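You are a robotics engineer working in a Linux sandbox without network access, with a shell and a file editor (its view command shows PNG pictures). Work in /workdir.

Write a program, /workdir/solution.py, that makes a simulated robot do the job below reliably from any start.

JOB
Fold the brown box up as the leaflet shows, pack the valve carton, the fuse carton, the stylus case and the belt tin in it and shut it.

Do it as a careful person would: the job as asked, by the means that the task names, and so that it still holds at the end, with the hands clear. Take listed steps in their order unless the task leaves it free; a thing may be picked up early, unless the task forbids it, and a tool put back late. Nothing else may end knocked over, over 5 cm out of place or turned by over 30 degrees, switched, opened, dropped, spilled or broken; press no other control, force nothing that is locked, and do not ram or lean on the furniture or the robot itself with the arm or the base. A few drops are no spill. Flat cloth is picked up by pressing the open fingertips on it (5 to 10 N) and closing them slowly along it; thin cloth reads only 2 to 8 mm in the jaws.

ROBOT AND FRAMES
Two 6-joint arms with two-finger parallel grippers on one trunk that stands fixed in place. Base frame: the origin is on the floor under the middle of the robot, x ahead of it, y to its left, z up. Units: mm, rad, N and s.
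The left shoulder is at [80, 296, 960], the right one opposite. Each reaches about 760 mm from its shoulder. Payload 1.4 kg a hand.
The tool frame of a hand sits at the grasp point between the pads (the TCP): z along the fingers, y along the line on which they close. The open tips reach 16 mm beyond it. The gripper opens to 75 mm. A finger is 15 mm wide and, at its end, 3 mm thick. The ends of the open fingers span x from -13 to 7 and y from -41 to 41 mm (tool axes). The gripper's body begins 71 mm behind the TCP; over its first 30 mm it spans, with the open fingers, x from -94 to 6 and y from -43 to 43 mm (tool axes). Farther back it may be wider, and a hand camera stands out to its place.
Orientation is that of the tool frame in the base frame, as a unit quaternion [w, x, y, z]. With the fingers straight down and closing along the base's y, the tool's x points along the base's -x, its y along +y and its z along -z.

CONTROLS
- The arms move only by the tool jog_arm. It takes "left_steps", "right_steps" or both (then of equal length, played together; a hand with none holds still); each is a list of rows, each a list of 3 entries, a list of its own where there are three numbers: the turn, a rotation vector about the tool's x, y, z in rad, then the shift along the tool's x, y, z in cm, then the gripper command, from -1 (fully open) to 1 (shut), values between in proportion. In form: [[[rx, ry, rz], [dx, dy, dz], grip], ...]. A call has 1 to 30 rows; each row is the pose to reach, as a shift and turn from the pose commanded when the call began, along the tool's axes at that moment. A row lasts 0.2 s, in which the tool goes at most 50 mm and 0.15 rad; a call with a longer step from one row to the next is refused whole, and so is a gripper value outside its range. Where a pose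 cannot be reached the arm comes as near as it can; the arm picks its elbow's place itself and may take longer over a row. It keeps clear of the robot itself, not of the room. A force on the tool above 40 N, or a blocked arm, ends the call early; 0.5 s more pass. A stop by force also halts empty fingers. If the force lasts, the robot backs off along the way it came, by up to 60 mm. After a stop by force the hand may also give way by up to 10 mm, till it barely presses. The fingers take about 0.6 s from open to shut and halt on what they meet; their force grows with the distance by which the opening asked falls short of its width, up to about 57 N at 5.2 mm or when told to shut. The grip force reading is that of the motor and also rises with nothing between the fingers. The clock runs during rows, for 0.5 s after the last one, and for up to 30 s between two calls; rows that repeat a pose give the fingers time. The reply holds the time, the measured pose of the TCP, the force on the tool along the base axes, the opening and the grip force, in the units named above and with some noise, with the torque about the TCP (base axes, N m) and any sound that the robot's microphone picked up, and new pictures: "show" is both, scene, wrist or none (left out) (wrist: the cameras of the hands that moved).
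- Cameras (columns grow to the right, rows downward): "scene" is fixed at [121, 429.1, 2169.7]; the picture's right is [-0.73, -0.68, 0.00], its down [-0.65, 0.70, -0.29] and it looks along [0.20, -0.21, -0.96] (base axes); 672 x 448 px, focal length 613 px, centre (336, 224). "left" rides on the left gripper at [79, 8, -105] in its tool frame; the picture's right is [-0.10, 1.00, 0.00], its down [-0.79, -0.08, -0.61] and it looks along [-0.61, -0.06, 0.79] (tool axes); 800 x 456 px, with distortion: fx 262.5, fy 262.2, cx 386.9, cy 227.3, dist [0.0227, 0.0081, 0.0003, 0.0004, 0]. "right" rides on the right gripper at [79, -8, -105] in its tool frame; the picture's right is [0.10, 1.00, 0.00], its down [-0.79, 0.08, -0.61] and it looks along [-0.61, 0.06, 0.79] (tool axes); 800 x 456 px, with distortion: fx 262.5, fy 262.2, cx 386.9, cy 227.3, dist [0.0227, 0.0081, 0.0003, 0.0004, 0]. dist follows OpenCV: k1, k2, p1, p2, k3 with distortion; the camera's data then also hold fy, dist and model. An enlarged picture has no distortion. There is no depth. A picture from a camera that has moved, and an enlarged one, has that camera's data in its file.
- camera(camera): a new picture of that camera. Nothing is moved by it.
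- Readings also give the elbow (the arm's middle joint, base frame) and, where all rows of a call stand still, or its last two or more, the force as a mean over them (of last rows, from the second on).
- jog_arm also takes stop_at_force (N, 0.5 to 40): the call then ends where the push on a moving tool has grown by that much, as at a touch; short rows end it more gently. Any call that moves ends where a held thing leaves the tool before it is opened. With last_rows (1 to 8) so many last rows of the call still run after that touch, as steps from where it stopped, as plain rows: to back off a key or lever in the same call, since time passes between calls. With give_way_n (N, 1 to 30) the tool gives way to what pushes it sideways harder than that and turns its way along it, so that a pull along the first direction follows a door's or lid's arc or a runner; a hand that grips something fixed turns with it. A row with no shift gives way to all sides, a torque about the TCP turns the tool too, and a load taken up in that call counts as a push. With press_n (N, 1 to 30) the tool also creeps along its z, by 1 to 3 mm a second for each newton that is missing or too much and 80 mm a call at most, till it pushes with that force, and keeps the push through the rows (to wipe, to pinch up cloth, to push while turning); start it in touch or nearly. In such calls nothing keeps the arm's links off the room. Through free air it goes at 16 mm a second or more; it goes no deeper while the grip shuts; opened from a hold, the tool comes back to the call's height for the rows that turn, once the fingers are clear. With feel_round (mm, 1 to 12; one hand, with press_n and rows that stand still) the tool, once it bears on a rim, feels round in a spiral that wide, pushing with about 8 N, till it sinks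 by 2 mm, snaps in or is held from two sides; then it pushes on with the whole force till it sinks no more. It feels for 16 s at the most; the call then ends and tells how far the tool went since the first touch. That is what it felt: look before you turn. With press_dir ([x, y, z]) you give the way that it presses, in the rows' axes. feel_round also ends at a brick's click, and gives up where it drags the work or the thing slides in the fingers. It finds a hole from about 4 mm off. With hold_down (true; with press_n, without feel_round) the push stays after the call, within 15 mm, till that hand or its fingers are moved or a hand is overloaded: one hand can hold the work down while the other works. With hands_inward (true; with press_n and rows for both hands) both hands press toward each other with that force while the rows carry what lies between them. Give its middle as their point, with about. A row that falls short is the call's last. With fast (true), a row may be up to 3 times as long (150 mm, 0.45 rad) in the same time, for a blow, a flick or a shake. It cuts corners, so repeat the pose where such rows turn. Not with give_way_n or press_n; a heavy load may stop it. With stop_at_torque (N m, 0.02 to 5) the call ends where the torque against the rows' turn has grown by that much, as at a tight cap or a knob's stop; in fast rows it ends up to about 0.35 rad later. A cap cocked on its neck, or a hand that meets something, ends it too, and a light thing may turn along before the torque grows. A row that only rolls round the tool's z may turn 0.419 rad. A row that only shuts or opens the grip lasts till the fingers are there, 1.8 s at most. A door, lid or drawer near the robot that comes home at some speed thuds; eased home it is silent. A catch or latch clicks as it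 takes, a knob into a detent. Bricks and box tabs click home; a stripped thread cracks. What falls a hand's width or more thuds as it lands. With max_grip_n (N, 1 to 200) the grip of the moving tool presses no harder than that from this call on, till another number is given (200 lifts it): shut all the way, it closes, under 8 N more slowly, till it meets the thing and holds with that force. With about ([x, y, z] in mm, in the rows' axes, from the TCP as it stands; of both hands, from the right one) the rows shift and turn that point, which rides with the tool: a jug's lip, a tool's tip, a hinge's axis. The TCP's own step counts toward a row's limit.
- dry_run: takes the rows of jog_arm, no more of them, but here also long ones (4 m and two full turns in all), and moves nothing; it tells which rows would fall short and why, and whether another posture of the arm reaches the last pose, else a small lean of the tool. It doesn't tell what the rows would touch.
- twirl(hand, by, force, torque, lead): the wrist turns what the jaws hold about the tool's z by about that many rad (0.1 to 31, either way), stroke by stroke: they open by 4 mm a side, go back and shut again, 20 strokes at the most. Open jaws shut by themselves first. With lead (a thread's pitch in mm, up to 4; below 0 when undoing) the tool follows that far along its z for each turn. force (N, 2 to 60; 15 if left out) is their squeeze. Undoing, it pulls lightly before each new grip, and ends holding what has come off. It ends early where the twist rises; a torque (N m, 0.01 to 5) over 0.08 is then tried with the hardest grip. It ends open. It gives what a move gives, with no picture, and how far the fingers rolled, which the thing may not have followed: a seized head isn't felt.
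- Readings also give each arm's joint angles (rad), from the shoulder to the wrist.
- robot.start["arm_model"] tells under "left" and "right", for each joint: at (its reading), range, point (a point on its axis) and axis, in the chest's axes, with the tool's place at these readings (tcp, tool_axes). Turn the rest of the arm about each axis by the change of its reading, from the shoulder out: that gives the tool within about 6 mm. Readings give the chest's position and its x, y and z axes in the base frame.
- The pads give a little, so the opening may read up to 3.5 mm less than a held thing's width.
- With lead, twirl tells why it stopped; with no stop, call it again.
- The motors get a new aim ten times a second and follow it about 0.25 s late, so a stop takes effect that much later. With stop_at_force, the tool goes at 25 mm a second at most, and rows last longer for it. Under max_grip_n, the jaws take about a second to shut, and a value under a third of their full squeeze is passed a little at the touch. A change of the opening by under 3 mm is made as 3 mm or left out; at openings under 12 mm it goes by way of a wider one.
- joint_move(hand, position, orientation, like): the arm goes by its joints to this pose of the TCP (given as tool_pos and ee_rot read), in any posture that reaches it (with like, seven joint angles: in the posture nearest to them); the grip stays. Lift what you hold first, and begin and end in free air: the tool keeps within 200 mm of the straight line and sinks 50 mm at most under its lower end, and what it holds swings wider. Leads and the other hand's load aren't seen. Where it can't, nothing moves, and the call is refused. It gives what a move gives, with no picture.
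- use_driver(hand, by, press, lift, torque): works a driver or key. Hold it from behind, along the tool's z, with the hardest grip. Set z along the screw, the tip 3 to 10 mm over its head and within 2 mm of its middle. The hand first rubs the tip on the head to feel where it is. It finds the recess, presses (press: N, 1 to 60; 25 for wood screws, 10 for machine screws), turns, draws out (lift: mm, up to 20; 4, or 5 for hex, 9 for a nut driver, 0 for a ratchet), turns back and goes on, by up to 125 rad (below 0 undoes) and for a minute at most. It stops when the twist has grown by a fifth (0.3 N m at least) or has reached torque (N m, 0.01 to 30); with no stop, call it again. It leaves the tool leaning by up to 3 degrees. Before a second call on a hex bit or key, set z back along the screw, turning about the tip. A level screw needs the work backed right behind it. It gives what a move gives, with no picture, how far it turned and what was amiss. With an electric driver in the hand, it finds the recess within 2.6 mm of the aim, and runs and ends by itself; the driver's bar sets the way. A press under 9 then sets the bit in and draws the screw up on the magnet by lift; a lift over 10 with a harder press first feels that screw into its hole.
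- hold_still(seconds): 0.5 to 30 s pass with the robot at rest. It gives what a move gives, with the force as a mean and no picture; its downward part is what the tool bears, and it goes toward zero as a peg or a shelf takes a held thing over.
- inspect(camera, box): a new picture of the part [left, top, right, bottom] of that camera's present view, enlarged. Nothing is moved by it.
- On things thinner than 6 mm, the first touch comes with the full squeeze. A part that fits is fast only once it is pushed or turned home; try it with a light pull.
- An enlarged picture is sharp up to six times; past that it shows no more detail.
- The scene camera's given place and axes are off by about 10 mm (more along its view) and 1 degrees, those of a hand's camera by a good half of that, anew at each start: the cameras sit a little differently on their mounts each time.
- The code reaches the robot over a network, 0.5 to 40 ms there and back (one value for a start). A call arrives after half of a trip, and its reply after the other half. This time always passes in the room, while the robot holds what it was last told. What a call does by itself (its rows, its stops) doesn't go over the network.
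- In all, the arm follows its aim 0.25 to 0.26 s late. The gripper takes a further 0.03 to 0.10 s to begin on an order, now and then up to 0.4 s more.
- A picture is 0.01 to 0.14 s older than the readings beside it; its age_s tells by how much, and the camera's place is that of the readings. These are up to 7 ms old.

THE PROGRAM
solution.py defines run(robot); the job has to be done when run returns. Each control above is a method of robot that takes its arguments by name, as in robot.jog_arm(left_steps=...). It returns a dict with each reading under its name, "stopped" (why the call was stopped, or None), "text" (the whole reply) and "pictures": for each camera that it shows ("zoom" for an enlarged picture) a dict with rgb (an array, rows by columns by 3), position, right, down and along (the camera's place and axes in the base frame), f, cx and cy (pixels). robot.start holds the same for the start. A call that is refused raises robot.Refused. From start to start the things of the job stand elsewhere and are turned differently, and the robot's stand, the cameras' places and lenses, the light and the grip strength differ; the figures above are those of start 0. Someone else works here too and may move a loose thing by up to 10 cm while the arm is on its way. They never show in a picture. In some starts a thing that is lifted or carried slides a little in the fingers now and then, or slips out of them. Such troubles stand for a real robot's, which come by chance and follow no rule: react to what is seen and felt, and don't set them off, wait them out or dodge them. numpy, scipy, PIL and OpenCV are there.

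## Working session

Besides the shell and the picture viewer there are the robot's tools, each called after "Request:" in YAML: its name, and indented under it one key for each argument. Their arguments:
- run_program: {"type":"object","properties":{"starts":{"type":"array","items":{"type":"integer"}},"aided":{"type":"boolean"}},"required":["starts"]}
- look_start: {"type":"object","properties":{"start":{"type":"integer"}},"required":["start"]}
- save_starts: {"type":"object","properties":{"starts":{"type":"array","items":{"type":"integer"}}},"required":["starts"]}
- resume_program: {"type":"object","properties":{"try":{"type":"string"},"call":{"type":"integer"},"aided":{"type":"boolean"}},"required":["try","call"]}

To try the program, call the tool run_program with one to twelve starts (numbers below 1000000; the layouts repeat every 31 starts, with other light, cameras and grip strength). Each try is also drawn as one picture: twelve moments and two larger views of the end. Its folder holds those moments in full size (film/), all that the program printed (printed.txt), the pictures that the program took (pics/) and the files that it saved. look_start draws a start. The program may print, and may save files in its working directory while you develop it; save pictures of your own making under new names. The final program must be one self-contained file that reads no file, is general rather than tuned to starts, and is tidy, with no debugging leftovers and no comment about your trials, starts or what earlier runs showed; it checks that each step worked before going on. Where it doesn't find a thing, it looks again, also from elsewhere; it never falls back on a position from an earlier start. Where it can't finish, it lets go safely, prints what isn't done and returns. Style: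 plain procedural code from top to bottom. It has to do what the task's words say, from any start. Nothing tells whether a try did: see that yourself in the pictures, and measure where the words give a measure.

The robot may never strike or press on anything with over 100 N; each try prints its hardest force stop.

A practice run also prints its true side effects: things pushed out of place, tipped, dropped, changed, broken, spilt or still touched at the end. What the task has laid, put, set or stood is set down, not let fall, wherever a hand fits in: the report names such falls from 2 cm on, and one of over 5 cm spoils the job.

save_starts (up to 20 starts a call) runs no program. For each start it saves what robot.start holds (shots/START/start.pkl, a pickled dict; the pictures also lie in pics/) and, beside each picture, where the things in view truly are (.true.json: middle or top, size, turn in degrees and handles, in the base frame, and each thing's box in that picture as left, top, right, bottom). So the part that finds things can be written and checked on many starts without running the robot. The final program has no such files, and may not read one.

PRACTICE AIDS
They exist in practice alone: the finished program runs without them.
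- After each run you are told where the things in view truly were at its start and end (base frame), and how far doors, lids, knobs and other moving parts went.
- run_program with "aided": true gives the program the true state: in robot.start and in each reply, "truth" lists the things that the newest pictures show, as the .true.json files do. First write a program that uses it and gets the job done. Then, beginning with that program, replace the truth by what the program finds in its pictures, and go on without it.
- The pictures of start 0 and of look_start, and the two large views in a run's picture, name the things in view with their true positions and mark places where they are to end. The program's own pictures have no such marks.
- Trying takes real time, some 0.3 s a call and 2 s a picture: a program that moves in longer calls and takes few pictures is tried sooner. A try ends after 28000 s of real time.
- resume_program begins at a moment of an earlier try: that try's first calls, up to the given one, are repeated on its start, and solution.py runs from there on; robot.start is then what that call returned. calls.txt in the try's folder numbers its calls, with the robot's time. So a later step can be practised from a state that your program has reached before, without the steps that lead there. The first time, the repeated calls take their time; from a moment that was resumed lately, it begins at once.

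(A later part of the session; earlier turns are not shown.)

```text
truly, at the start (base frame, mm): brown box middle [357.0, 230.0, 741.0], turned -8.0 degrees; valve carton middle [281.0, -64.0, 762.0], turned -83.0 degrees; brown box inside top [357.0, 232.0, 743.0], turned -8.0 degrees; fuse carton middle [351.0, -88.0, 762.0], turned -98.0 degrees; stylus case middle [420.0, -52.0, 760.0], turned -77.0 degrees; belt tin middle [496.0, -81.0, 759.0], turned -89.0 degrees; brown box left side middle [237.0, 247.0, 741.0], turned to 0.0 degrees (shut 90.0, open 0.0); brown box front wall middle [344.0, 138.0, 741.0], turned to -0.0 degrees (shut 90.0, open 0.0); brown box back wall middle [370.0, 322.0, 741.0], turned to -0.0 degrees (shut 90.0, open 0.0); brown box left front ear middle [224.0, 153.0, 741.0], turned to -0.0 degrees (shut 90.0, open 0.0); brown box wall top middle [340.0, 111.0, 741.0], turned to -0.0 degrees (shut 90.0, open 0.0); brown box left back ear middle [250.0, 339.0, 741.0], turned to 0.0 degrees (shut 90.0, open 0.0); brown box inner wall middle [336.0, 84.0, 741.0], turned to -0.0 degrees (shut 90.0, open 0.0); brown box right side middle [476.0, 213.0, 741.0], turned to 0.0 degrees (shut 90.0, open 0.0); brown box right front ear middle [463.0, 119.0, 741.0], turned to -0.0 degrees (shut 90.0, open 0.0); brown box right back ear middle [489.0, 305.0, 741.0], turned to 0.0 degrees (shut 90.0, open 0.0)
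truly, at the end (base frame, mm): brown box middle [375.0, 133.0, 741.0], turned -11.0 degrees; brown box inside top [375.0, 135.0, 743.0], turned -11.0 degrees; brown box left lid wing middle [287.0, 156.0, 769.0], turned to 93.8 degrees (shut 90.0, open 0.0); brown box back wall middle [389.0, 202.0, 766.0], turned to 87.5 degrees (shut 90.0, open 0.0); brown box left side middle [280.0, 152.0, 766.0], turned to 89.6 degrees (shut 90.0, open 0.0); putty tin middle [470.0, -325.0, 757.0], turned -100.0 degrees; brown box lid middle [376.0, 140.0, 787.0], turned to 94.9 degrees (shut 90.0, open 0.0); brown box left front ear middle [296.0, 82.0, 766.0], turned to 89.6 degrees (shut 90.0, open 0.0); brown box wall top middle [362.0, 68.0, 790.0], turned to 84.1 degrees (shut 90.0, open 0.0); brown box lid flap middle [364.0, 76.0, 764.0], turned to 84.2 degrees (shut 90.0, open 0.0); brown box inner wall middle [363.0, 72.0, 767.0], turned to 95.5 degrees (shut 90.0, open 0.0); brown box front wall middle [361.0, 65.0, 766.0], turned to 89.5 degrees (shut 90.0, open 0.0); record brush middle [565.0, -325.0, 759.0], turned -8.0 degrees; brown box right side middle [470.0, 114.0, 766.0], turned to 89.6 degrees (shut 90.0, open 0.0); order board middle [396.0, -72.0, 745.0], turned -89.0 degrees; wooden case middle [575.0, -490.0, 755.0], turned -90.0 degrees
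truly, parts that move: brown box left side turns from 90 (shut) to 0 (open) degrees: 0 at the start, 0 to 136.3 on the way, 89.6 at the end; brown box front wall turns from 90 (shut) to 0 (open) degrees: -0 at the start, -3.4 to 91.3 on the way, 89.5 at the end; brown box back wall turns from 90 (shut) to 0 (open) degrees: -0 at the start, -0.8 to 90.7 on the way, 87.5 at the end; brown box left front ear turns from 90 (shut) to 0 (open) degrees: -0 at the start, -2.1 to 139.3 on the way, 89.6 at the end; brown box wall top turns from 90 (shut) to 0 (open) degrees: -0 at the start, -0.1 to 98.3 on the way, 84.1 at the end; brown box left back ear turns from 90 (shut) to 0 (open) degrees: 0 at the start, -2.2 to 140.3 on the way, 89.4 at the end; brown box inner wall turns from 90 (shut) to 0 (open) degrees: -0 at the start, -0 to 108.8 on the way, 95.5 at the end; brown box right side turns from 90 (shut) to 0 (open) degrees: 0 at the start, 0 to 134.8 on the way, 89.6 at the end
While trying to roll the front wall over the ears: there is no room for the next step
0:37 1:50 2:41 3:59 4:32 5:115 6:4 7:37 8:58 9:22 10:25 11:24 12:12 13:12 14:12 15:15 16:6 real 1228s cpu 169s

start 91: the program ran to its end; ended at 1155 s after 456 calls; force stops 0; side effects: none; picture: runs/101_start91/film.png
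truly, at the start (base frame, mm): brown box middle [519.0, 194.0, 741.0], turned 20.0 degrees; valve carton middle [379.0, -152.0, 762.0], turned -80.0 degrees; brown box inside top [519.0, 195.0, 743.0], turned 20.0 degrees; fuse carton middle [451.0, -171.0, 762.0], turned -95.0 degrees; stylus case middle [518.0, -131.0, 760.0], turned -74.0 degrees; belt tin middle [595.0, -155.0, 759.0], turned -86.0 degrees; order board middle [495.0, -153.0, 745.0], turned -86.0 degrees; brown box left side middle [406.0, 152.0, 741.0], turned to 0.0 degrees (shut 90.0, open 0.0); brown box left back ear middle [374.0, 239.0, 741.0], turned to 0.0 degrees (shut 90.0, open 0.0); brown box left front ear middle [439.0, 63.0, 741.0], turned to -0.0 degrees (shut 90.0, open 0.0); putty tin middle [570.0, -375.0, 757.0], turned -100.0 degrees; brown box left lid wing middle [352.0, 328.0, 741.0], turned to 0.0 degrees (shut 90.0, open 0.0); brown box back wall middle [487.0, 281.0, 741.0], turned to -0.0 degrees (shut 90.0, open 0.0); brown box front wall middle [552.0, 106.0, 741.0], turned to -0.0 degrees (shut 90.0, open 0.0); brown box wall top middle [561.0, 81.0, 741.0], turned to -0.0 degrees (shut 90.0, open 0.0); brown box inner wall middle [571.0, 55.0, 741.0], turned to -0.0 degrees (shut 90.0, open 0.0)
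truly, at the end (base frame, mm): brown box middle [381.0, 72.0, 741.0], turned -4.0 degrees; brown box inside top [381.0, 74.0, 743.0], turned -4.0 degrees; brown box left back ear middle [316.0, 143.0, 766.0], turned to 89.4 degrees (shut 90.0, open 0.0); brown box back wall middle [386.0, 142.0, 766.0], turned to 87.6 degrees (shut 90.0, open 0.0); brown box left lid wing middle [290.0, 84.0, 768.0], turned to 93.6 degrees (shut 90.0, open 0.0); brown box left side middle [284.0, 79.0, 766.0], turned to 89.7 degrees (shut 90.0, open 0.0); brown box lid middle [381.0, 79.0, 786.0], turned to 95.4 degrees (shut 90.0, open 0.0); putty tin middle [570.0, -375.0, 757.0], turned -100.0 degrees; order board middle [495.0, -153.0, 745.0], turned -86.0 degrees; brown box left front ear middle [309.0, 12.0, 766.0], turned to 89.6 degrees (shut 90.0, open 0.0); brown box wall top middle [376.0, 7.0, 790.0], turned to 89.0 degrees (shut 90.0, open 0.0); brown box lid flap middle [376.0, 15.0, 763.0], turned to 84.3 degrees (shut 90.0, open 0.0); brown box right side middle [477.0, 65.0, 766.0], turned to 89.7 degrees (shut 90.0, open 0.0); brown box inner wall middle [376.0, 10.0, 766.0], turned to 90.1 degrees (shut 90.0, open 0.0); brown box front wall middle [376.0, 3.0, 766.0], turned to 89.4 degrees (shut 90.0, open 0.0)
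truly, parts that move: brown box left side turns from 90 (shut) to 0 (open) degrees: 0 at the start, 0 to 135.9 on the way, 89.7 at the end; brown box left back ear turns from 90 (shut) to 0 (open) degrees: 0 at the start, -1.8 to 140.2 on the way, 89.4 at the end; brown box left front ear turns from 90 (shut) to 0 (open) degrees: -0 at the start, -1.8 to 139.3 on the way, 89.6 at the end; brown box left lid wing turns from 90 (shut) to 0 (open) degrees: 0 at the start, 0 to 170.7 on the way, 93.6 at the end; brown box back wall turns from 90 (shut) to 0 (open) degrees: -0 at the start, -0.7 to 90.5 on the way, 87.6 at the end; brown box front wall turns from 90 (shut) to 0 (open) degrees: -0 at the start, -2.7 to 91.3 on the way, 89.4 at the end; brown box wall top turns from 90 (shut) to 0 (open) degrees: -0 at the start, -0.1 to 96.7 on the way, 89 at the end; brown box inner wall turns from 90 (shut) to 0 (open) degrees: -0 at the start, -0 to 104.6 on the way, 90.1 at the end
0:37 1:35 2:31 3:59 4:23 5:48 6:4 7:37 8:62 9:20 10:25 11:15 12:12 13:13 14:13 15:15 16:6 real 976s cpu 99s

start 92: the program ran to its end; ended at 1287 s after 503 calls; force stops 1, the hardest at 40 N; side effects: none; picture: runs/101_start92/film.png
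truly, at the start (base frame, mm): brown box middle [415.0, 112.0, 741.0], turned -19.0 degrees; valve carton middle [325.0, -222.0, 762.0], turned -81.0 degrees; brown box inside top [416.0, 114.0, 743.0], turned -19.0 degrees; fuse carton middle [396.0, -244.0, 762.0], turned -96.0 degrees; stylus case middle [465.0, -206.0, 760.0], turned -75.0 degrees; belt tin middle [541.0, -233.0, 759.0], turned -87.0 degrees; brown box left front ear middle [270.0, 63.0, 741.0], turned to -0.0 degrees (shut 90.0, open 0.0); brown box wall top middle [375.0, -2.0, 741.0], turned to -0.0 degrees (shut 90.0, open 0.0); brown box front wall middle [384.0, 24.0, 741.0], turned to -0.0 degrees (shut 90.0, open 0.0); brown box left side middle [301.0, 152.0, 741.0], turned to 0.0 degrees (shut 90.0, open 0.0); brown box inner wall middle [366.0, -27.0, 741.0], turned to -0.0 degrees (shut 90.0, open 0.0); brown box left back ear middle [332.0, 240.0, 741.0], turned to 0.0 degrees (shut 90.0, open 0.0); brown box right front ear middle [497.0, -18.0, 741.0], turned to -0.0 degrees (shut 90.0, open 0.0); brown box back wall middle [446.0, 200.0, 741.0], turned to -0.0 degrees (shut 90.0, open 0.0); brown box right side middle [529.0, 72.0, 741.0], turned to 0.0 degrees (shut 90.0, open 0.0); putty tin middle [520.0, -475.0, 757.0], turned -100.0 degrees
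truly, at the end (base frame, mm): brown box middle [355.0, 12.0, 741.0], turned -11.0 degrees; brown box inside top [356.0, 14.0, 743.0], turned -11.0 degrees; order board middle [440.0, -227.0, 745.0], turned -87.0 degrees; brown box left back ear middle [299.0, 90.0, 766.0], turned to 89.4 degrees (shut 90.0, open 0.0); putty tin middle [520.0, -475.0, 757.0], turned -100.0 degrees; brown box back wall middle [368.0, 81.0, 766.0], turned to 87.6 degrees (shut 90.0, open 0.0); brown box wall top middle [343.0, -53.0, 790.0], turned to 90.0 degrees (shut 90.0, open 0.0); brown box front wall middle [342.0, -56.0, 766.0], turned to 89.4 degrees (shut 90.0, open 0.0); brown box left front ear middle [277.0, -40.0, 766.0], turned to 89.6 degrees (shut 90.0, open 0.0); brown box left lid wing middle [266.0, 34.0, 768.0], turned to 91.8 degrees (shut 90.0, open 0.0); brown box inner wall middle [344.0, -49.0, 766.0], turned to 89.2 degrees (shut 90.0, open 0.0); brown box left side middle [260.0, 31.0, 766.0], turned to 89.7 degrees (shut 90.0, open 0.0); brown box lid flap middle [344.0, -44.0, 764.0], turned to 84.5 degrees (shut 90.0, open 0.0); brown box lid middle [357.0, 19.0, 786.0], turned to 95.2 degrees (shut 90.0, open 0.0); record brush middle [615.0, -475.0, 759.0], turned -8.0 degrees
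truly, parts that move: brown box left front ear turns from 90 (shut) to 0 (open) degrees: -0 at the start, -2.5 to 139.4 on the way, 89.6 at the end; brown box wall top turns from 90 (shut) to 0 (open) degrees: -0 at the start, -0.2 to 97.8 on the way, 90 at the end; brown box front wall turns from 90 (shut) to 0 (open) degrees: -0 at the start, -4.5 to 91.3 on the way, 89.4 at the end; brown box left side turns from 90 (shut) to 0 (open) degrees: 0 at the start, 0 to 136.9 on the way, 89.7 at the end; brown box inner wall turns from 90 (shut) to 0 (open) degrees: -0 at the start, -0 to 105.3 on the way, 89.2 at the end; brown box left back ear turns from 90 (shut) to 0 (open) degrees: 0 at the start, -2.6 to 139.7 on the way, 89.4 at the end; brown box right front ear turns from 90 (shut) to 0 (open) degrees: -0 at the start, -0.5 to 140.4 on the way, 89.6 at the end; brown box back wall turns from 90 (shut) to 0 (open) degrees: -0 at the start, -1.4 to 90.5 on the way, 87.6 at the end
While trying to fold the left side up: a move ended early: stopped in row 13 (left hand): the force on the tool passed its limit at 40 N (the readings are from after the stop); the commanded pose is now the measured one
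While trying to fold the left side up: the left hand did not get hold of the left side
0:37 1:57 2:35 3:59 4:32 5:47 6:4 7:35 8:63 9:24 10:25 11:14 12:16 13:12 14:21 15:15 16:6 real 1103s cpu 110s

start 76: the program ran to its end; ended at 1217 s after 490 calls; force stops 0; side effects: none; picture: runs/101_start76/film.png
truly, at the start (base frame, mm): brown box middle [387.0, 265.0, 741.0], turned -10.0 degrees; valve carton middle [322.0, -25.0, 762.0], turned -101.0 degrees; brown box inside top [387.0, 267.0, 743.0], turned -10.0 degrees; fuse carton middle [382.0, -69.0, 762.0], turned -116.0 degrees; stylus case middle [459.0, -56.0, 760.0], turned -95.0 degrees; belt tin middle [522.0, -106.0, 759.0], turned -107.0 degrees; brown box left side middle [268.0, 286.0, 741.0], turned to 0.0 degrees (shut 90.0, open 0.0); brown box left front ear middle [251.0, 193.0, 741.0], turned to -0.0 degrees (shut 90.0, open 0.0); brown box front wall middle [370.0, 173.0, 741.0], turned to -0.0 degrees (shut 90.0, open 0.0); brown box wall top middle [365.0, 146.0, 741.0], turned to -0.0 degrees (shut 90.0, open 0.0); brown box left back ear middle [285.0, 378.0, 741.0], turned to 0.0 degrees (shut 90.0, open 0.0); brown box inner wall middle [361.0, 120.0, 741.0], turned to -0.0 degrees (shut 90.0, open 0.0); brown box back wall middle [404.0, 357.0, 741.0], turned to -0.0 degrees (shut 90.0, open 0.0); brown box right side middle [506.0, 243.0, 741.0], turned to 0.0 degrees (shut 90.0, open 0.0); brown box right front ear middle [489.0, 150.0, 741.0], turned to -0.0 degrees (shut 90.0, open 0.0); brown box left lid wing middle [312.0, 466.0, 741.0], turned to 0.0 degrees (shut 90.0, open 0.0)
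truly, at the end (base frame, mm): brown box middle [352.0, 135.0, 741.0], turned -10.0 degrees; brown box inside top [353.0, 136.0, 743.0], turned -10.0 degrees; brown box back wall middle [364.0, 204.0, 766.0], turned to 87.5 degrees (shut 90.0, open 0.0); brown box left lid wing middle [264.0, 155.0, 769.0], turned to 94.3 degrees (shut 90.0, open 0.0); brown box left side middle [257.0, 151.0, 766.0], turned to 89.7 degrees (shut 90.0, open 0.0); brown box lid middle [353.0, 142.0, 787.0], turned to 95.0 degrees (shut 90.0, open 0.0); brown box left front ear middle [275.0, 81.0, 766.0], turned to 89.6 degrees (shut 90.0, open 0.0); putty tin middle [520.0, -275.0, 757.0], turned -100.0 degrees; brown box wall top middle [341.0, 70.0, 790.0], turned to 86.5 degrees (shut 90.0, open 0.0); brown box lid flap middle [342.0, 78.0, 764.0], turned to 84.0 degrees (shut 90.0, open 0.0); brown box inner wall middle [342.0, 73.0, 766.0], turned to 93.2 degrees (shut 90.0, open 0.0); brown box front wall middle [340.0, 66.0, 766.0], turned to 89.4 degrees (shut 90.0, open 0.0); brown box right side middle [447.0, 118.0, 766.0], turned to 89.7 degrees (shut 90.0, open 0.0); order board middle [429.0, -68.0, 745.0], turned -107.0 degrees; record brush middle [615.0, -275.0, 759.0], turned -8.0 degrees
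truly, parts that move: brown box left side turns from 90 (shut) to 0 (open) degrees: 0 at the start, 0 to 137.5 on the way, 89.7 at the end; brown box left front ear turns from 90 (shut) to 0 (open) degrees: -0 at the start, -3.2 to 139.4 on the way, 89.6 at the end; brown box front wall turns from 90 (shut) to 0 (open) degrees: -0 at the start, -2.3 to 91.3 on the way, 89.4 at the end; brown box wall top turns from 90 (shut) to 0 (open) degrees: -0 at the start, -0.1 to 97.8 on the way, 86.5 at the end; brown box left back ear turns from 90 (shut) to 0 (open) degrees: 0 at the start, -3.2 to 139.6 on the way, 89.4 at the end; brown box inner wall turns from 90 (shut) to 0 (open) degrees: -0 at the start, -0 to 111.3 on the way, 93.2 at the end; brown box back wall turns from 90 (shut) to 0 (open) degrees: -0 at the start, -0.6 to 90.5 on the way, 87.5 at the end; brown box right side turns from 90 (shut) to 0 (open) degrees: 0 at the start, 0 to 137.7 on the way, 89.7 at the end
While trying to fold the left wing: the left hand did not get hold of the left lid wing
0:37 1:35 2:38 3:59 4:29 5:47 6:4 7:59 8:60 9:24 10:26 11:14 12:12 13:12 14:12 15:15 16:6 real 1066s cpu 122s

start 99: the program ran to its end; ended at 1288 s after 491 calls; force stops 0; side effects: none; picture: runs/101_start99/film.png
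truly, at the start (base frame, mm): brown box middle [475.0, 269.0, 741.0], turned -13.0 degrees; valve carton middle [328.0, -46.0, 762.0], turned -86.0 degrees; brown box inside top [475.0, 271.0, 743.0], turned -13.0 degrees; fuse carton middle [397.0, -74.0, 762.0], turned -101.0 degrees; stylus case middle [469.0, -42.0, 760.0], turned -80.0 degrees; belt tin middle [542.0, -75.0, 759.0], turned -92.0 degrees; brown box left front ear middle [336.0, 204.0, 741.0], turned to -0.0 degrees (shut 90.0, open 0.0); brown box left side middle [357.0, 297.0, 741.0], turned to 0.0 degrees (shut 90.0, open 0.0); brown box front wall middle [454.0, 178.0, 741.0], turned to -0.0 degrees (shut 90.0, open 0.0); brown box wall top middle [448.0, 152.0, 741.0], turned to -0.0 degrees (shut 90.0, open 0.0); order board middle [443.0, -61.0, 745.0], turned -92.0 degrees; brown box inner wall middle [441.0, 126.0, 741.0], turned to -0.0 degrees (shut 90.0, open 0.0); brown box left back ear middle [379.0, 387.0, 741.0], turned to 0.0 degrees (shut 90.0, open 0.0); brown box back wall middle [496.0, 360.0, 741.0], turned to -0.0 degrees (shut 90.0, open 0.0); brown box right front ear middle [571.0, 150.0, 741.0], turned to -0.0 degrees (shut 90.0, open 0.0); brown box right side middle [592.0, 242.0, 741.0], turned to 0.0 degrees (shut 90.0, open 0.0)
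truly, at the end (base frame, mm): brown box middle [354.0, 158.0, 741.0], turned -11.0 degrees; brown box inside top [355.0, 160.0, 743.0], turned -11.0 degrees; brown box back wall middle [367.0, 227.0, 766.0], turned to 87.6 degrees (shut 90.0, open 0.0); brown box left lid wing middle [266.0, 180.0, 768.0], turned to 94.5 degrees (shut 90.0, open 0.0); brown box left side middle [259.0, 176.0, 766.0], turned to 89.7 degrees (shut 90.0, open 0.0); brown box lid middle [356.0, 165.0, 786.0], turned to 95.1 degrees (shut 90.0, open 0.0); brown box left front ear middle [276.0, 106.0, 766.0], turned to 89.6 degrees (shut 90.0, open 0.0); brown box wall top middle [342.0, 93.0, 790.0], turned to 88.7 degrees (shut 90.0, open 0.0); putty tin middle [520.0, -325.0, 757.0], turned -100.0 degrees; brown box lid flap middle [343.0, 101.0, 764.0], turned to 83.5 degrees (shut 90.0, open 0.0); brown box inner wall middle [342.0, 97.0, 766.0], turned to 91.3 degrees (shut 90.0, open 0.0); brown box front wall middle [341.0, 90.0, 766.0], turned to 89.4 degrees (shut 90.0, open 0.0); brown box right side middle [449.0, 140.0, 766.0], turned to 89.7 degrees (shut 90.0, open 0.0); record brush middle [615.0, -325.0, 759.0], turned -8.0 degrees; order board middle [443.0, -61.0, 745.0], turned -92.0 degrees
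truly, parts that move: brown box left front ear turns from 90 (shut) to 0 (open) degrees: -0 at the start, -2.3 to 139.3 on the way, 89.6 at the end; brown box left side turns from 90 (shut) to 0 (open) degrees: 0 at the start, 0 to 136.5 on the way, 89.7 at the end; brown box front wall turns from 90 (shut) to 0 (open) degrees: -0 at the start, -2.2 to 91.3 on the way, 89.4 at the end; brown box wall top turns from 90 (shut) to 0 (open) degrees: -0 at the start, -0.2 to 97.9 on the way, 88.7 at the end; brown box inner wall turns from 90 (shut) to 0 (open) degrees: -0 at the start, -0.1 to 106.7 on the way, 91.3 at the end; brown box left back ear turns from 90 (shut) to 0 (open) degrees: 0 at the start, -2.3 to 139.5 on the way, 89.4 at the end; brown box back wall turns from 90 (shut) to 0 (open) degrees: -0 at the start, -0.7 to 90.5 on the way, 87.6 at the end; brown box right front ear turns from 90 (shut) to 0 (open) degrees: -0 at the start, -4.3 to 140.4 on the way, 89.6 at the end
0:37 1:35 2:45 3:59 4:31 5:49 6:4 7:43 8:60 9:20 10:25 11:24 12:12 13:12 14:13 15:15 16:6 real 1105s cpu 116s
```

```bash
cd /workdir && cat src/h_pack.py && cat dev/sm.sh && dev/sm.sh 101_start62 | tail -40 | cut -c1-220
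```

```text
# ---------------------------------------------------------------- packing

GRIP_HEIGHT, HOVER = 12.0, 55.0
LOOKOUTS = [((450, -180), 0, 240), ((520, -130), 50, 170), ((380, -150), -50, 170), ((540, -280), -40, 170),
            ((360, -290), 40, 170), ((420, 20), 0, 230)]


def spot_thing(view, name, middle, reach):
    """Notes where the thing lies, if the view shows it."""
    score, T = max(sightings(view, THINGS[name], middle, reach), key=lambda sighting: sighting[0], default=(0, None))
    if score > 0.5:
        S.places[name] = T
    return score > 0.5


def search_for(name):
    """Looks for a thing round where it was last seen, and then over the board and the box from several places."""
    near = [(S.places.pop(name)[:2, 3], 0, 170)] if name in S.places else []
    for middle, roll, height in near + LOOKOUTS + [(S.box[:2, 3], 0, 200)]:
        T = viewpoint('right', np.r_[middle, TABLE], roll, height=max(height, clear_height()))
        if T is not None:
            travel('right', T, OPEN, frame=WORLD)
            view = view_of(snapshot('right'))
            for other in THINGS:
                if other not in S.places and other not in S.packed:
                    spot_thing(view, other, middle, 280)
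            if name in S.places:
                return
    raise Setback(f'the {name} was not found')


def grip_margin(name, T, gap):
    """The margin, of reach and of room, that the open hand has when it comes down to T."""
    corners = moved(T, np.vstack(hand_parts(gap)[:3] + [CAMERA]))
    margins_ = [200 * (joints_for('right', raised(T, height))[1] - 0.02) for height in (0, HOVER)]
    margins_.append(min(off_fixtures(corners), AMPLE))
    low = moved(T, [(x, sign * (gap / 2 + 5), -12) for x in (-18, -6, 6) for sign in (-1, 1)])
    for other, place in [*S.places.items(), *((other, S.box @ T) for other, T in S.packed.items())]:
        if other != name:
            margins_.append(4 * outside_of(THINGS[other], *moved(inverse(place), low)[:, :2].T).min())
    if min(margins_) > -10:
        margins_.append(4 * room_round(inverse(S.box) @ T, gap))
    return min(margins_)


def gripping(place, camera_side, lean, slant):
    """The hand with its pads on the middle of a thing that stands at place."""
    T = hand_pose(place + Z * (GRIP_HEIGHT + 0.25 * abs(lean)), camera_side, lean, camera_side + 90)
    return slanted(T, slant) @ shift([0, 0, 5 / cos(slant)])


def choose_grip(name, gap, liked):
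    """The best pose for the hand across the thing, in the thing's frame, and its slant; one that has failed counts less."""
    item, best = THINGS[name], (-np.inf,)
    leans = [lean for lean in (0, -10, 10, -20, 20) if item.width / 2 * sin(abs(lean)) + 0.25 * abs(lean) < item.height - 12]
    for lean, slant in ((lean, slant) for lean in leans for slant in (0, 14, 28, 38, 48, -12)):
        cost = 0.8 * abs(lean) + 0.25 * abs(slant - liked) + 8 * (abs(slant - liked) > 15)
        for side in range(0, 360, 30 if item.round else 180):
            if best[0] < AMPLE - cost:
                T = gripping(ZERO, side, lean, slant)
                margin = grip_margin(name, S.places[name] @ T, gap)
                failures = sum(steps_needed(S.places[name] @ T, failed, 25, 0.2) == 1 for failed in S.failed_grips)
                best = max(best, (margin - cost - 50 * (margin < 1) - 12 * failures, margin, slant, T), key=lambda option: option[0])
    if best[1] < -5:
        raise Setback(f'the {name} lies where the hand cannot take it')
    return best[3], best[2]


def pick_up(name, liked):
    """Hovers over the thing until a picture shows it right under the hand, and takes it; gives the hand's slant."""
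    item = THINGS[name]
    gap = item.width + 22
    for _ in range(5):
        if name not in S.places:
            search_for(name)
        before, (grip, slant) = S.places[name], choose_grip(name, gap, liked)
        S.failed_grips.append(before @ grip)
        travel('right', raised(before @ grip, HOVER), OPEN, 85, WORLD)
        if not spot_thing(view_of(snapshot('right')), name, before[:2, 3], 130):
            search_for(name)
            continue
        x, y, yaw = planar(inverse(before) @ S.places[name])
        yaw = 0 if item.round else (yaw + 90) % 180 - 90
        if np.hypot(x, y) < 14 and abs(yaw) < 15:
            T = raised(before @ shift([x, y, 0]) @ turn(Z, yaw) @ grip, S.places[name][2, 3] - before[2, 3])
            move('right', [way(raised(T, 35), gap, rows=3), way(raised(T, 24), rows=2), way(T, stride=8), way(T)], frame=WORLD)
            S.carrying = T
            clamp('right', item.width - 5, item.width + 4, name)
            S.failed_grips.clear()
            return slant
    raise Setback(f'the {name} was not where it had been seen')


def carry_to(goal, height):
    """Takes what the right hand holds to above goal: low, and at that height only near the box's walls."""
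    def lifted(T):
        apart = (abs(moved(inverse(S.box), T[:3, 3])[:2]) - [97, 69]).max()
        return eased('right', raised(T, TABLE + np.interp(apart, [50, 90], [height, height - 18]) - T[2, 3]))

    first, last = (joints_for('right', lifted(T))[0] for T in (S.aim['right'].pose, goal))
    count = int(abs(last - first).max() / 0.09) + 1
    path = [lifted(tips_at('right', first + (last - first) * k / count)) for k in range(count + 1)]
    move('right', [way(path[0], stride=12)] + [way(T, stride=22) for T in path[1:]] + [way(path[-1])], frame=WORLD)


def set_down(T):
    """Lowers what the right hand holds until it bears on what is under it, and lets go of it."""
    move('right', [way(raised(T, 14), stride=12), way(raised(T, -3), stride=4), way(raised(T, -3))], frame=WORLD)
    S.carrying = None
    let_go('right', opening('right') + 14)
    move('right', [way(raised(T, 22), stride=10), way(eased('right', raised(T, HOVER + 8)), stride=15)], frame=WORLD)


def placing(name, slant):
    """The hand over a thing's spot, its camera toward the front, slanted no more than the front wall allows."""
    x, y = THINGS[name].spot
    return gripping(np.array([x, y, FLOOR]), 270, 0, min(slant, 40 + y / 2))


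def pack(name):
    """Puts one thing in its spot in the box, and makes sure by a picture that it lies there."""
    wanted = [other for other in THINGS if other not in S.packed]
    wish = arrange([plan(right=[way(raised(placing(other, slant), up), 40) for other in wanted for up in (0, 55)],
                         rests=[(x, y) for x in (-54, 54) for y in (-30, 30)], worth=worth, slant=slant)
                    for slant, worth in ((14, 0), (28, -5), (38, -12))])
    park('left')
    item, slant = THINGS[name], pick_up(name, wish.slant)
    T = placing(name, wish.slant)
    for _ in range(3):
        goal = S.box @ T
        carry_to(goal, 70 + item.length / 2 * abs(sin(slant - wish.slant)))
        if not see_box(view_of(snapshot('right')), [({}, {})]):
            raise Setback('the box was not made out from above it')
        if np.linalg.norm((S.box @ T - goal)[:3, 3]) < 12:
            break
    move('right', [way(raised(T, aim('right')[2, 3] - T[2, 3]), rows=2)])
    set_down(S.box @ T)
    set_jaws('right', OPEN, 2)
    S.places[name] = raised(S.box @ shift([*item.spot, 0]) @ turn(Z, 90), FLOOR)
    if not spot_thing(view_of(snapshot('right')), name, S.places[name][:2, 3], 130):
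        search_for(name)
    x, y, yaw = planar(inverse(S.box) @ S.places[name])
    if abs(x - item.spot[0]) < 11 and abs(y - item.spot[1]) < item.play and (item.round or abs(cos(yaw)) < 0.4):
        S.packed[name] = inverse(S.box) @ S.places.pop(name)
    return name in S.packed
#!/bin/bash
# sm.sh RUNDIR-prefix [from step] [to step]: only plans, looks, troubles
f=$(ls -d /workdir/runs/$1*| head -1)/log.txt
awk -v a=${2:-0} -v b=${3:-99} '/^==/{n=$2+0} n>=a&&n<=b' $f | grep -v "^#.*[^D] *$\|fit match" | grep "==\|PLAN\|LOOK\|!!\|SPOT\|GRIP\|HEARD\|STOP" | cut -c1-150
   GRIP slant 38 z [62 -14 -78] margin 26
   SPOT stylus case [0.8] [573 -34 100] err [2 -10 0 4]
   GRIP slant 48 z [74 -12 -66] margin 18
   SPOT stylus case [0.54] [579 -50 108] err [8 -26 0 12]
   !! While trying to pack the stylus case: the stylus case lies where the hand cannot take it
   LOOK [415 144 -10] err [1 -6 0] WT80/86 IW99/95
   PLAN [415 144 -10] margin 6 worth -12 
   !! While trying to pack the stylus case: the stylus case lies where the hand cannot take it
   LOOK [415 144 -10] err [2 -6 0] WT80/86 IW99/95
   PLAN [415 144 -10] margin 7 worth -12 
   !! While trying to pack the stylus case: the stylus case lies where the hand cannot take it
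   LOOK [415 144 -10] err [1 -6 0] WT80/86 IW99/95
   PLAN [415 144 -10] margin 6 worth -12 
   !! While trying to pack the stylus case: the stylus case lies where the hand cannot take it
   LOOK [415 144 -10] err [1 -6 0] WT80/86 IW99/95
   PLAN [415 144 -10] margin 6 worth -12 
   !! While trying to pack the stylus case: the stylus case lies where the hand cannot take it
   LOOK [415 144 -10] err [1 -6 0] WT80/86 IW99/95
   PLAN [415 144 -10] margin 6 worth -12 
   !! While trying to pack the stylus case: the stylus case lies where the hand cannot take it
   LOOK [415 144 -10] err [2 -6 0] WT80/86 IW99/95
   PLAN [415 144 -10] margin 7 worth -12 
   !! While trying to pack the stylus case: the stylus case lies where the hand cannot take it
   LOOK [415 144 -10] err [1 -6 0] WT80/86 IW99/95
   PLAN [415 144 -10] margin 6 worth -12 
   !! While trying to pack the stylus case: the stylus case lies where the hand cannot take it
   LOOK [415 144 -10] err [2 -6 0] WT80/86 IW99/95
   PLAN [415 144 -10] margin 7 worth -12 
   !! While trying to pack the stylus case: the stylus case lies where the hand cannot take it
   LOOK [415 144 -10] err [1 -5 0] WT80/86 IW99/95
   PLAN [415 144 -10] margin 6 worth -12 
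   !! While trying to pack the stylus case: the stylus case lies where the hand cannot take it
   LOOK [415 144 -10] err [2 -6 0] WT80/86 IW99/95
   PLAN [415 144 -10] margin 7 worth -12 
   !! While trying to pack the stylus case: the stylus case lies where the hand cannot take it
   LOOK [415 144 -10] err [2 -6 0] WT80/86 IW99/95
   PLAN [415 144 -10] margin 7 worth -12 
   !! While trying to pack the stylus case: the stylus case lies where the hand cannot take it
   !! Not done: pack the stylus case; pack the belt tin; shut the lid; press the lid and the tabs home.
   !! 0:37 1:33 2:72 3:59 4:29 5:47 6:4 7:125 8:83 9:24 10:33 11:24 12:22 13:109 FAILED real 1309s cpu 154s
```

View /workdir/runs/101_start62/film.png

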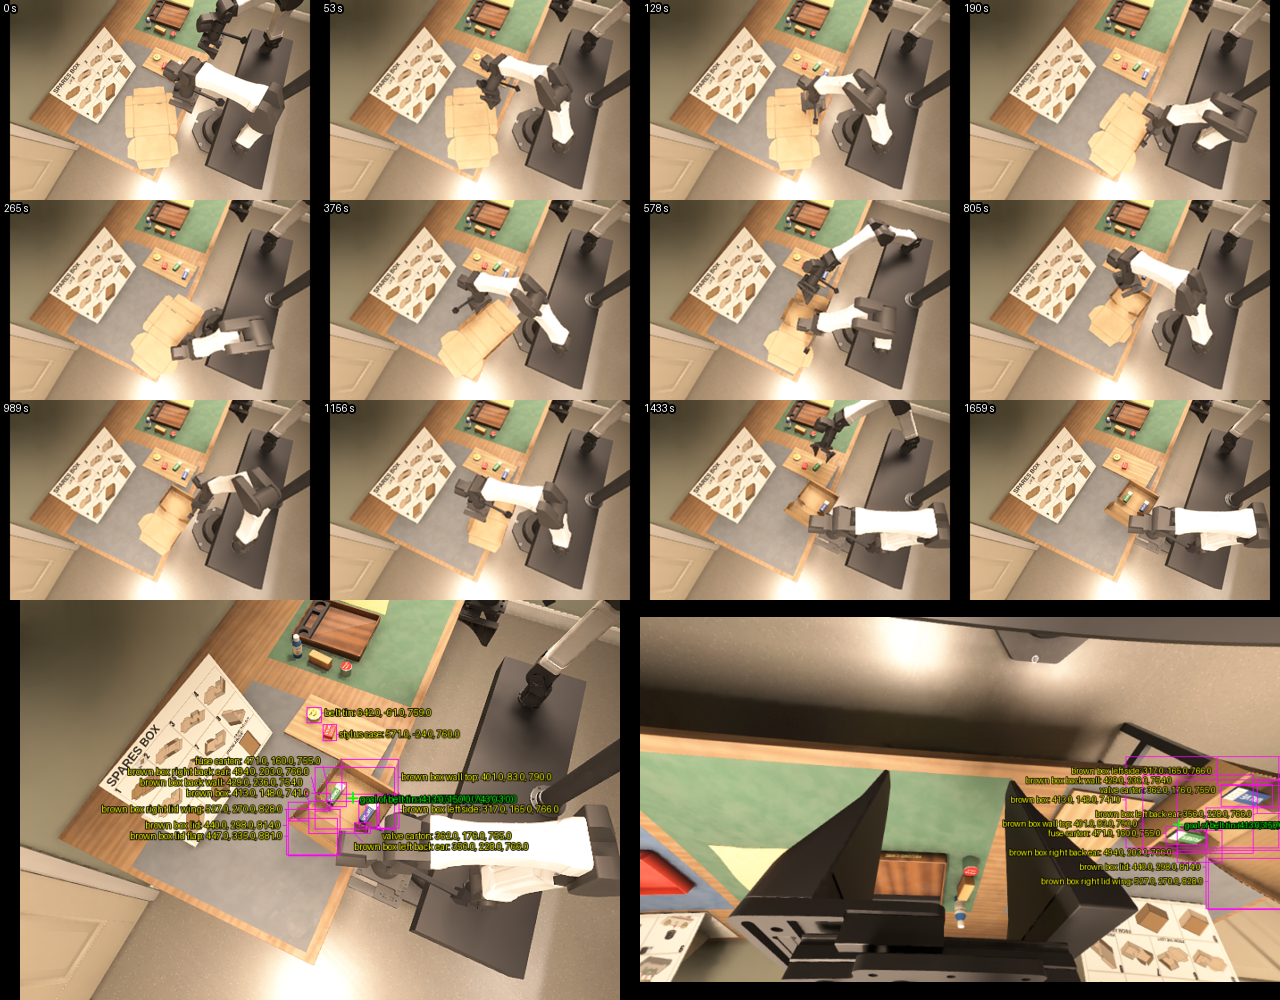

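```bash
cd /workdir && dev/sm.sh 101_start62 11 13 | head -40 | cut -c1-160; cat src/g_things.py; ls runs/101_start62/pics | tail -30 | tr '\n' ' '
```

```text
== 11 pack the valve carton
   LOOK [418 151 -9] err [3 -6 1] WT80/86 IW99/95
   PLAN [418 151 -9] margin 8 worth -12 
   SPOT valve carton [0.91] [428 -31 90] err [-3 -12 0 1]
   SPOT fuse carton [0.77, -0.29, -0.1, -0.25, -0.1] [490 -67 78] err [-8 -16 0 3]
   SPOT stylus case [0.88] [559 -38 96] err [-12 -14 0 0]
   SPOT belt tin [0.99, -0.3, -0.32, -0.34, -0.21] [633 -69 0] err [-9 -8 0 -84]
   GRIP slant 38 z [62 0 -79] margin 26
   SPOT valve carton [0.85] [432 -31 90] err [1 -12 0 1]
   SPOT valve carton [0.89, 0.6] [364 180 80] err [-1 -2 -0 1]
== 12 pack the fuse carton
   LOOK [415 145 -9] err [2 -5 1] WT80/86 IW99/95
   PLAN [415 145 -9] margin 7 worth -12 
   GRIP slant 38 z [62 0 -79] margin 26
   SPOT fuse carton [0.79, 0.69] [495 -66 76] err [-3 -15 0 1]
   SPOT fuse carton [0.93, 0.58] [471 160 80] err [0 0 -0 0]
== 13 pack the stylus case
   PLAN [413 152 -10] margin 5 worth -12 
   GRIP slant 38 z [62 -14 -78] margin 26
   SPOT stylus case [0.8] [573 -34 100] err [2 -10 0 4]
   GRIP slant 48 z [74 -12 -66] margin 18
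   SPOT stylus case [0.54] [579 -50 108] err [8 -26 0 12]
   !! While trying to pack the stylus case: the stylus case lies where the hand cannot take it
   LOOK [415 144 -10] err [1 -6 0] WT80/86 IW99/95
   PLAN [415 144 -10] margin 6 worth -12 
   !! While trying to pack the stylus case: the stylus case lies where the hand cannot take it
   LOOK [415 144 -10] err [2 -6 0] WT80/86 IW99/95
   PLAN [415 144 -10] margin 7 worth -12 
   !! While trying to pack the stylus case: the stylus case lies where the hand cannot take it
   LOOK [415 144 -10] err [1 -6 0] WT80/86 IW99/95
   PLAN [415 144 -10] margin 6 worth -12 
   !! While trying to pack the stylus case: the stylus case lies where the hand cannot take it
   LOOK [415 144 -10] err [1 -6 0] WT80/86 IW99/95
   PLAN [415 144 -10] margin 6 worth -12 
   !! While trying to pack the stylus case: the stylus case lies where the hand cannot take it
   LOOK [415 144 -10] err [1 -6 0] WT80/86 IW99/95
   PLAN [415 144 -10] margin 6 worth -12 
   !! While trying to pack the stylus case: the stylus case lies where the hand cannot take it
   LOOK [415 144 -10] err [2 -6 0] WT80/86 IW99/95
   PLAN [415 144 -10] margin 7 worth -12 
# ---------------------------------------------------------------- finding the things to be packed

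BOARD, FLOOR = 10.0, 2.8


def rising(value, low, high):
    return np.clip((value - low) / (high - low), 0, 1)


def blueness(r, g, b):
    return rising((b - np.maximum(r, g)) / b, 0.08, 0.22)


def greenness(r, g, b):
    return rising((g - np.maximum(r, b)) / g, 0.06, 0.2)


def redness(r, g, b):
    return rising((r - 3 * g + 2 * b) / r, 0.1, 0.35) * rising(1 - b / r, 0.1, 0.25)


def yellowness(r, g, b):
    """Told against the wood and the card round it, since bright light makes these yellowish too."""
    yellow = g / r - 0.3 * b / g
    ground = np.clip(np.median(np.r_[yellow[(b < 0.87 * g) & (g < r)], 0.6]), 0.56, 0.72)
    return rising(yellow - ground, 0.06, 0.13) * rising(b / g, 0.98, 0.92) * rising(g / r, 1.28, 1.18)


def thing(length, width, height, hue, spot=None, play=11, labelled=False, rim=0):
    """A thing goes to its spot in the box, lengthwise along y and with that much play.

    A labelled thing has a white end, and rim is the width of a bare rim round its coloured top.
    """
    return SimpleNamespace(length=length, width=width, height=height, hue=hue, spot=spot, play=play, labelled=labelled,
                           rim=rim, round=length == width)


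THINGS = {'valve carton': thing(68, 24, 24, blueness, (-55, 4), play=20, labelled=True),
          'fuse carton': thing(68, 24, 24, greenness, (55, 4), play=20, labelled=True),
          'stylus case': thing(42, 30, 20, redness, (0, -21)),
          'belt tin': thing(47, 47, 19, yellowness, (0, 36), rim=2.5)}


def from_above(view, middle, height, reach, cell):
    """The level plane at that height round middle as the view shows it: colours against the mat's, and where it shows."""
    x, y = np.mgrid[-reach:reach + 1:cell, -reach:reach + 1:cell]
    cells = np.dstack([x + middle[0], y + middle[1], 0.0 * x + TABLE + height])
    pixels = project(view, moved(inverse(view.pose), cells)).astype('f4')
    colours = (cv2.remap(cv2.GaussianBlur(view.rgb, (0, 0), 0.6), pixels, None, cv2.INTER_LINEAR) + 6) / S.grey[view.hand]
    steep = unit(view.pose[:3, 3] - cells)[..., 2] > 0.45
    return cells, colours.astype('f4'), (lookup(view.room, pixels) > 3) & steep


def outside_of(item, x, y):
    """How far points, given along and across a thing, lie outside its outline."""
    if item.round:
        return np.hypot(x, y) - item.length / 2 + 0.5
    return np.maximum(abs(x) - item.length / 2, abs(y) - item.width / 2)


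def outlines(item, yaw, eye):
    """How far the cells round a thing's top lie outside that top, and outside all of it as seen from eye."""
    x, y = np.mgrid[-60:61, -60:61].astype('f4')
    levels = [(x + (x - eye[0]) * depth / eye[2], y + (y - eye[1]) * depth / eye[2]) for depth in np.linspace(0, item.height, 5)]
    outside = np.array([outside_of(item, u * cos(yaw) + v * sin(yaw), v * cos(yaw) - u * sin(yaw)) for u, v in levels])
    return outside[0] + item.rim, outside.min(0)


def pattern(off_top, off_thing):
    """Weights for a thing's top and against what lies round it."""
    rim, core, ring = (off_top > -4) & (off_top < 0), off_top <= -4, (off_thing > 0.5) & (off_thing < 7)
    return np.dstack([0.6 * rim / rim.sum() + 0.4 * core / core.sum(), -1.6 * ring / ring.sum()]).astype('f4')


def level_under(view, place):
    """How high what a thing stands on is: the box's floor, the board, or the table; None where too little shows."""
    if (abs(moved(inverse(S.box), [*place[:2], TABLE])[:2]) < [95, 68]).all():
        return FLOOR
    cells, colours, shows = from_above(view, place, BOARD, 60, 3)
    r, g, b = colours[shows & (np.linalg.norm(cells - place, axis=2) > 44)].T
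    if len(r) < 650:
        return None
    return BOARD if np.mean(r > 1.25 * b) > 0.3 else 0.0


def match_thing(view, item, place, level):
    """How well a thing near place matches the view at best, and the pose of its underside then.

    A match counts less on the green mat, which holds other work in like colours, and where a label is lacking.
    """
    cells, colours, shows = from_above(view, place, level + item.height, 88, 1)
    (r, g, b), palest = colours.transpose(2, 0, 1), colours.min(2)
    pale = rising(palest / colours.max(2), 0.62, 0.75)
    white = pale * rising(palest / np.median(palest[shows]), 1.25, 1.5)
    label = np.maximum(white, 0.7 * pale * rising(g / r, 1.06, 1.02) * (item.labelled and level > 0))
    likeness = np.where(shows, np.maximum(item.hue(r, g, b), [label, white]), 0.3).transpose(1, 2, 0).astype('f4')
    score, middle, yaw = -np.inf, place, 0
    for turns in ([0], [0]) if item.round else (range(0, 180, 10), range(-8, 9, 2)):
        score, eye = -np.inf, view.pose[:3, 3] - [*middle[:2], cells[0, 0, 2]]
        for tried in yaw + np.array(turns):
            scores = cv2.matchTemplate(likeness, pattern(*outlines(item, tried, eye)), cv2.TM_CCORR)
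            if scores.max() > score:
                score, yaw, (row, column) = scores.max(), tried, np.unravel_index(scores.argmax(), scores.shape)
        middle = cells[row + 60, column + 60]
    (off_top, off_thing), window = outlines(item, yaw, eye), np.s_[row:row + 121, column:column + 121]
    on_green = np.where(shows, g > 1.1 * np.maximum(r, b), 0.3)[window][abs(off_thing - 10) < 8].mean()
    unlabelled = item.labelled and (label * shows)[window][off_top < 0].mean() < 0.1
    return score - 0.35 * max(rising(on_green, 0.12, 0.3), unlabelled), raised(on_table(*middle[:2], yaw), level)


def sightings(view, item, middle, reach):
    """Each place round middle where the thing seems to be, as how well it matches and the pose of its underside."""
    cells, colours, shows = from_above(view, middle, BOARD + item.height, reach, 2)
    hue, found = (item.hue(*colours.transpose(2, 0, 1)) * shows).astype('f4'), []
    stands_out = cv2.GaussianBlur(hue, (0, 0), 5) - cv2.GaussianBlur(hue, (0, 0), 20)
    while stands_out.max() > 0.22 and len(found) < 5:
        place = cells[np.unravel_index(stands_out.argmax(), hue.shape)]
        stands_out[np.linalg.norm(cells - place, axis=2) < 40] = 0
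        level = level_under(view, place)
        if level is None:
            continue
        score, T = match_thing(view, item, place, level)
        if not item.round and score < match_thing(view, thing(39, 39, 30, item.hue), place, level)[0]:
            score = 0
        found.append((score, T))
    return found
643_right.json 643_right.png 649_right.json 649_right.png 651_right.json 651_right.png 653_right.json 653_right.png 661_left.json 661_left.png 670_left.json 670_left.png 680_left.json 680_left.png 689_left.json 689_left.png 698_left.json 698_left.png 707_left.json 707_left.png 716_left.json 716_left.png 726_left.json 726_left.png 735_left.json 735_left.png 744_left.json 744_left.png 753_left.json 753_left.png 
```

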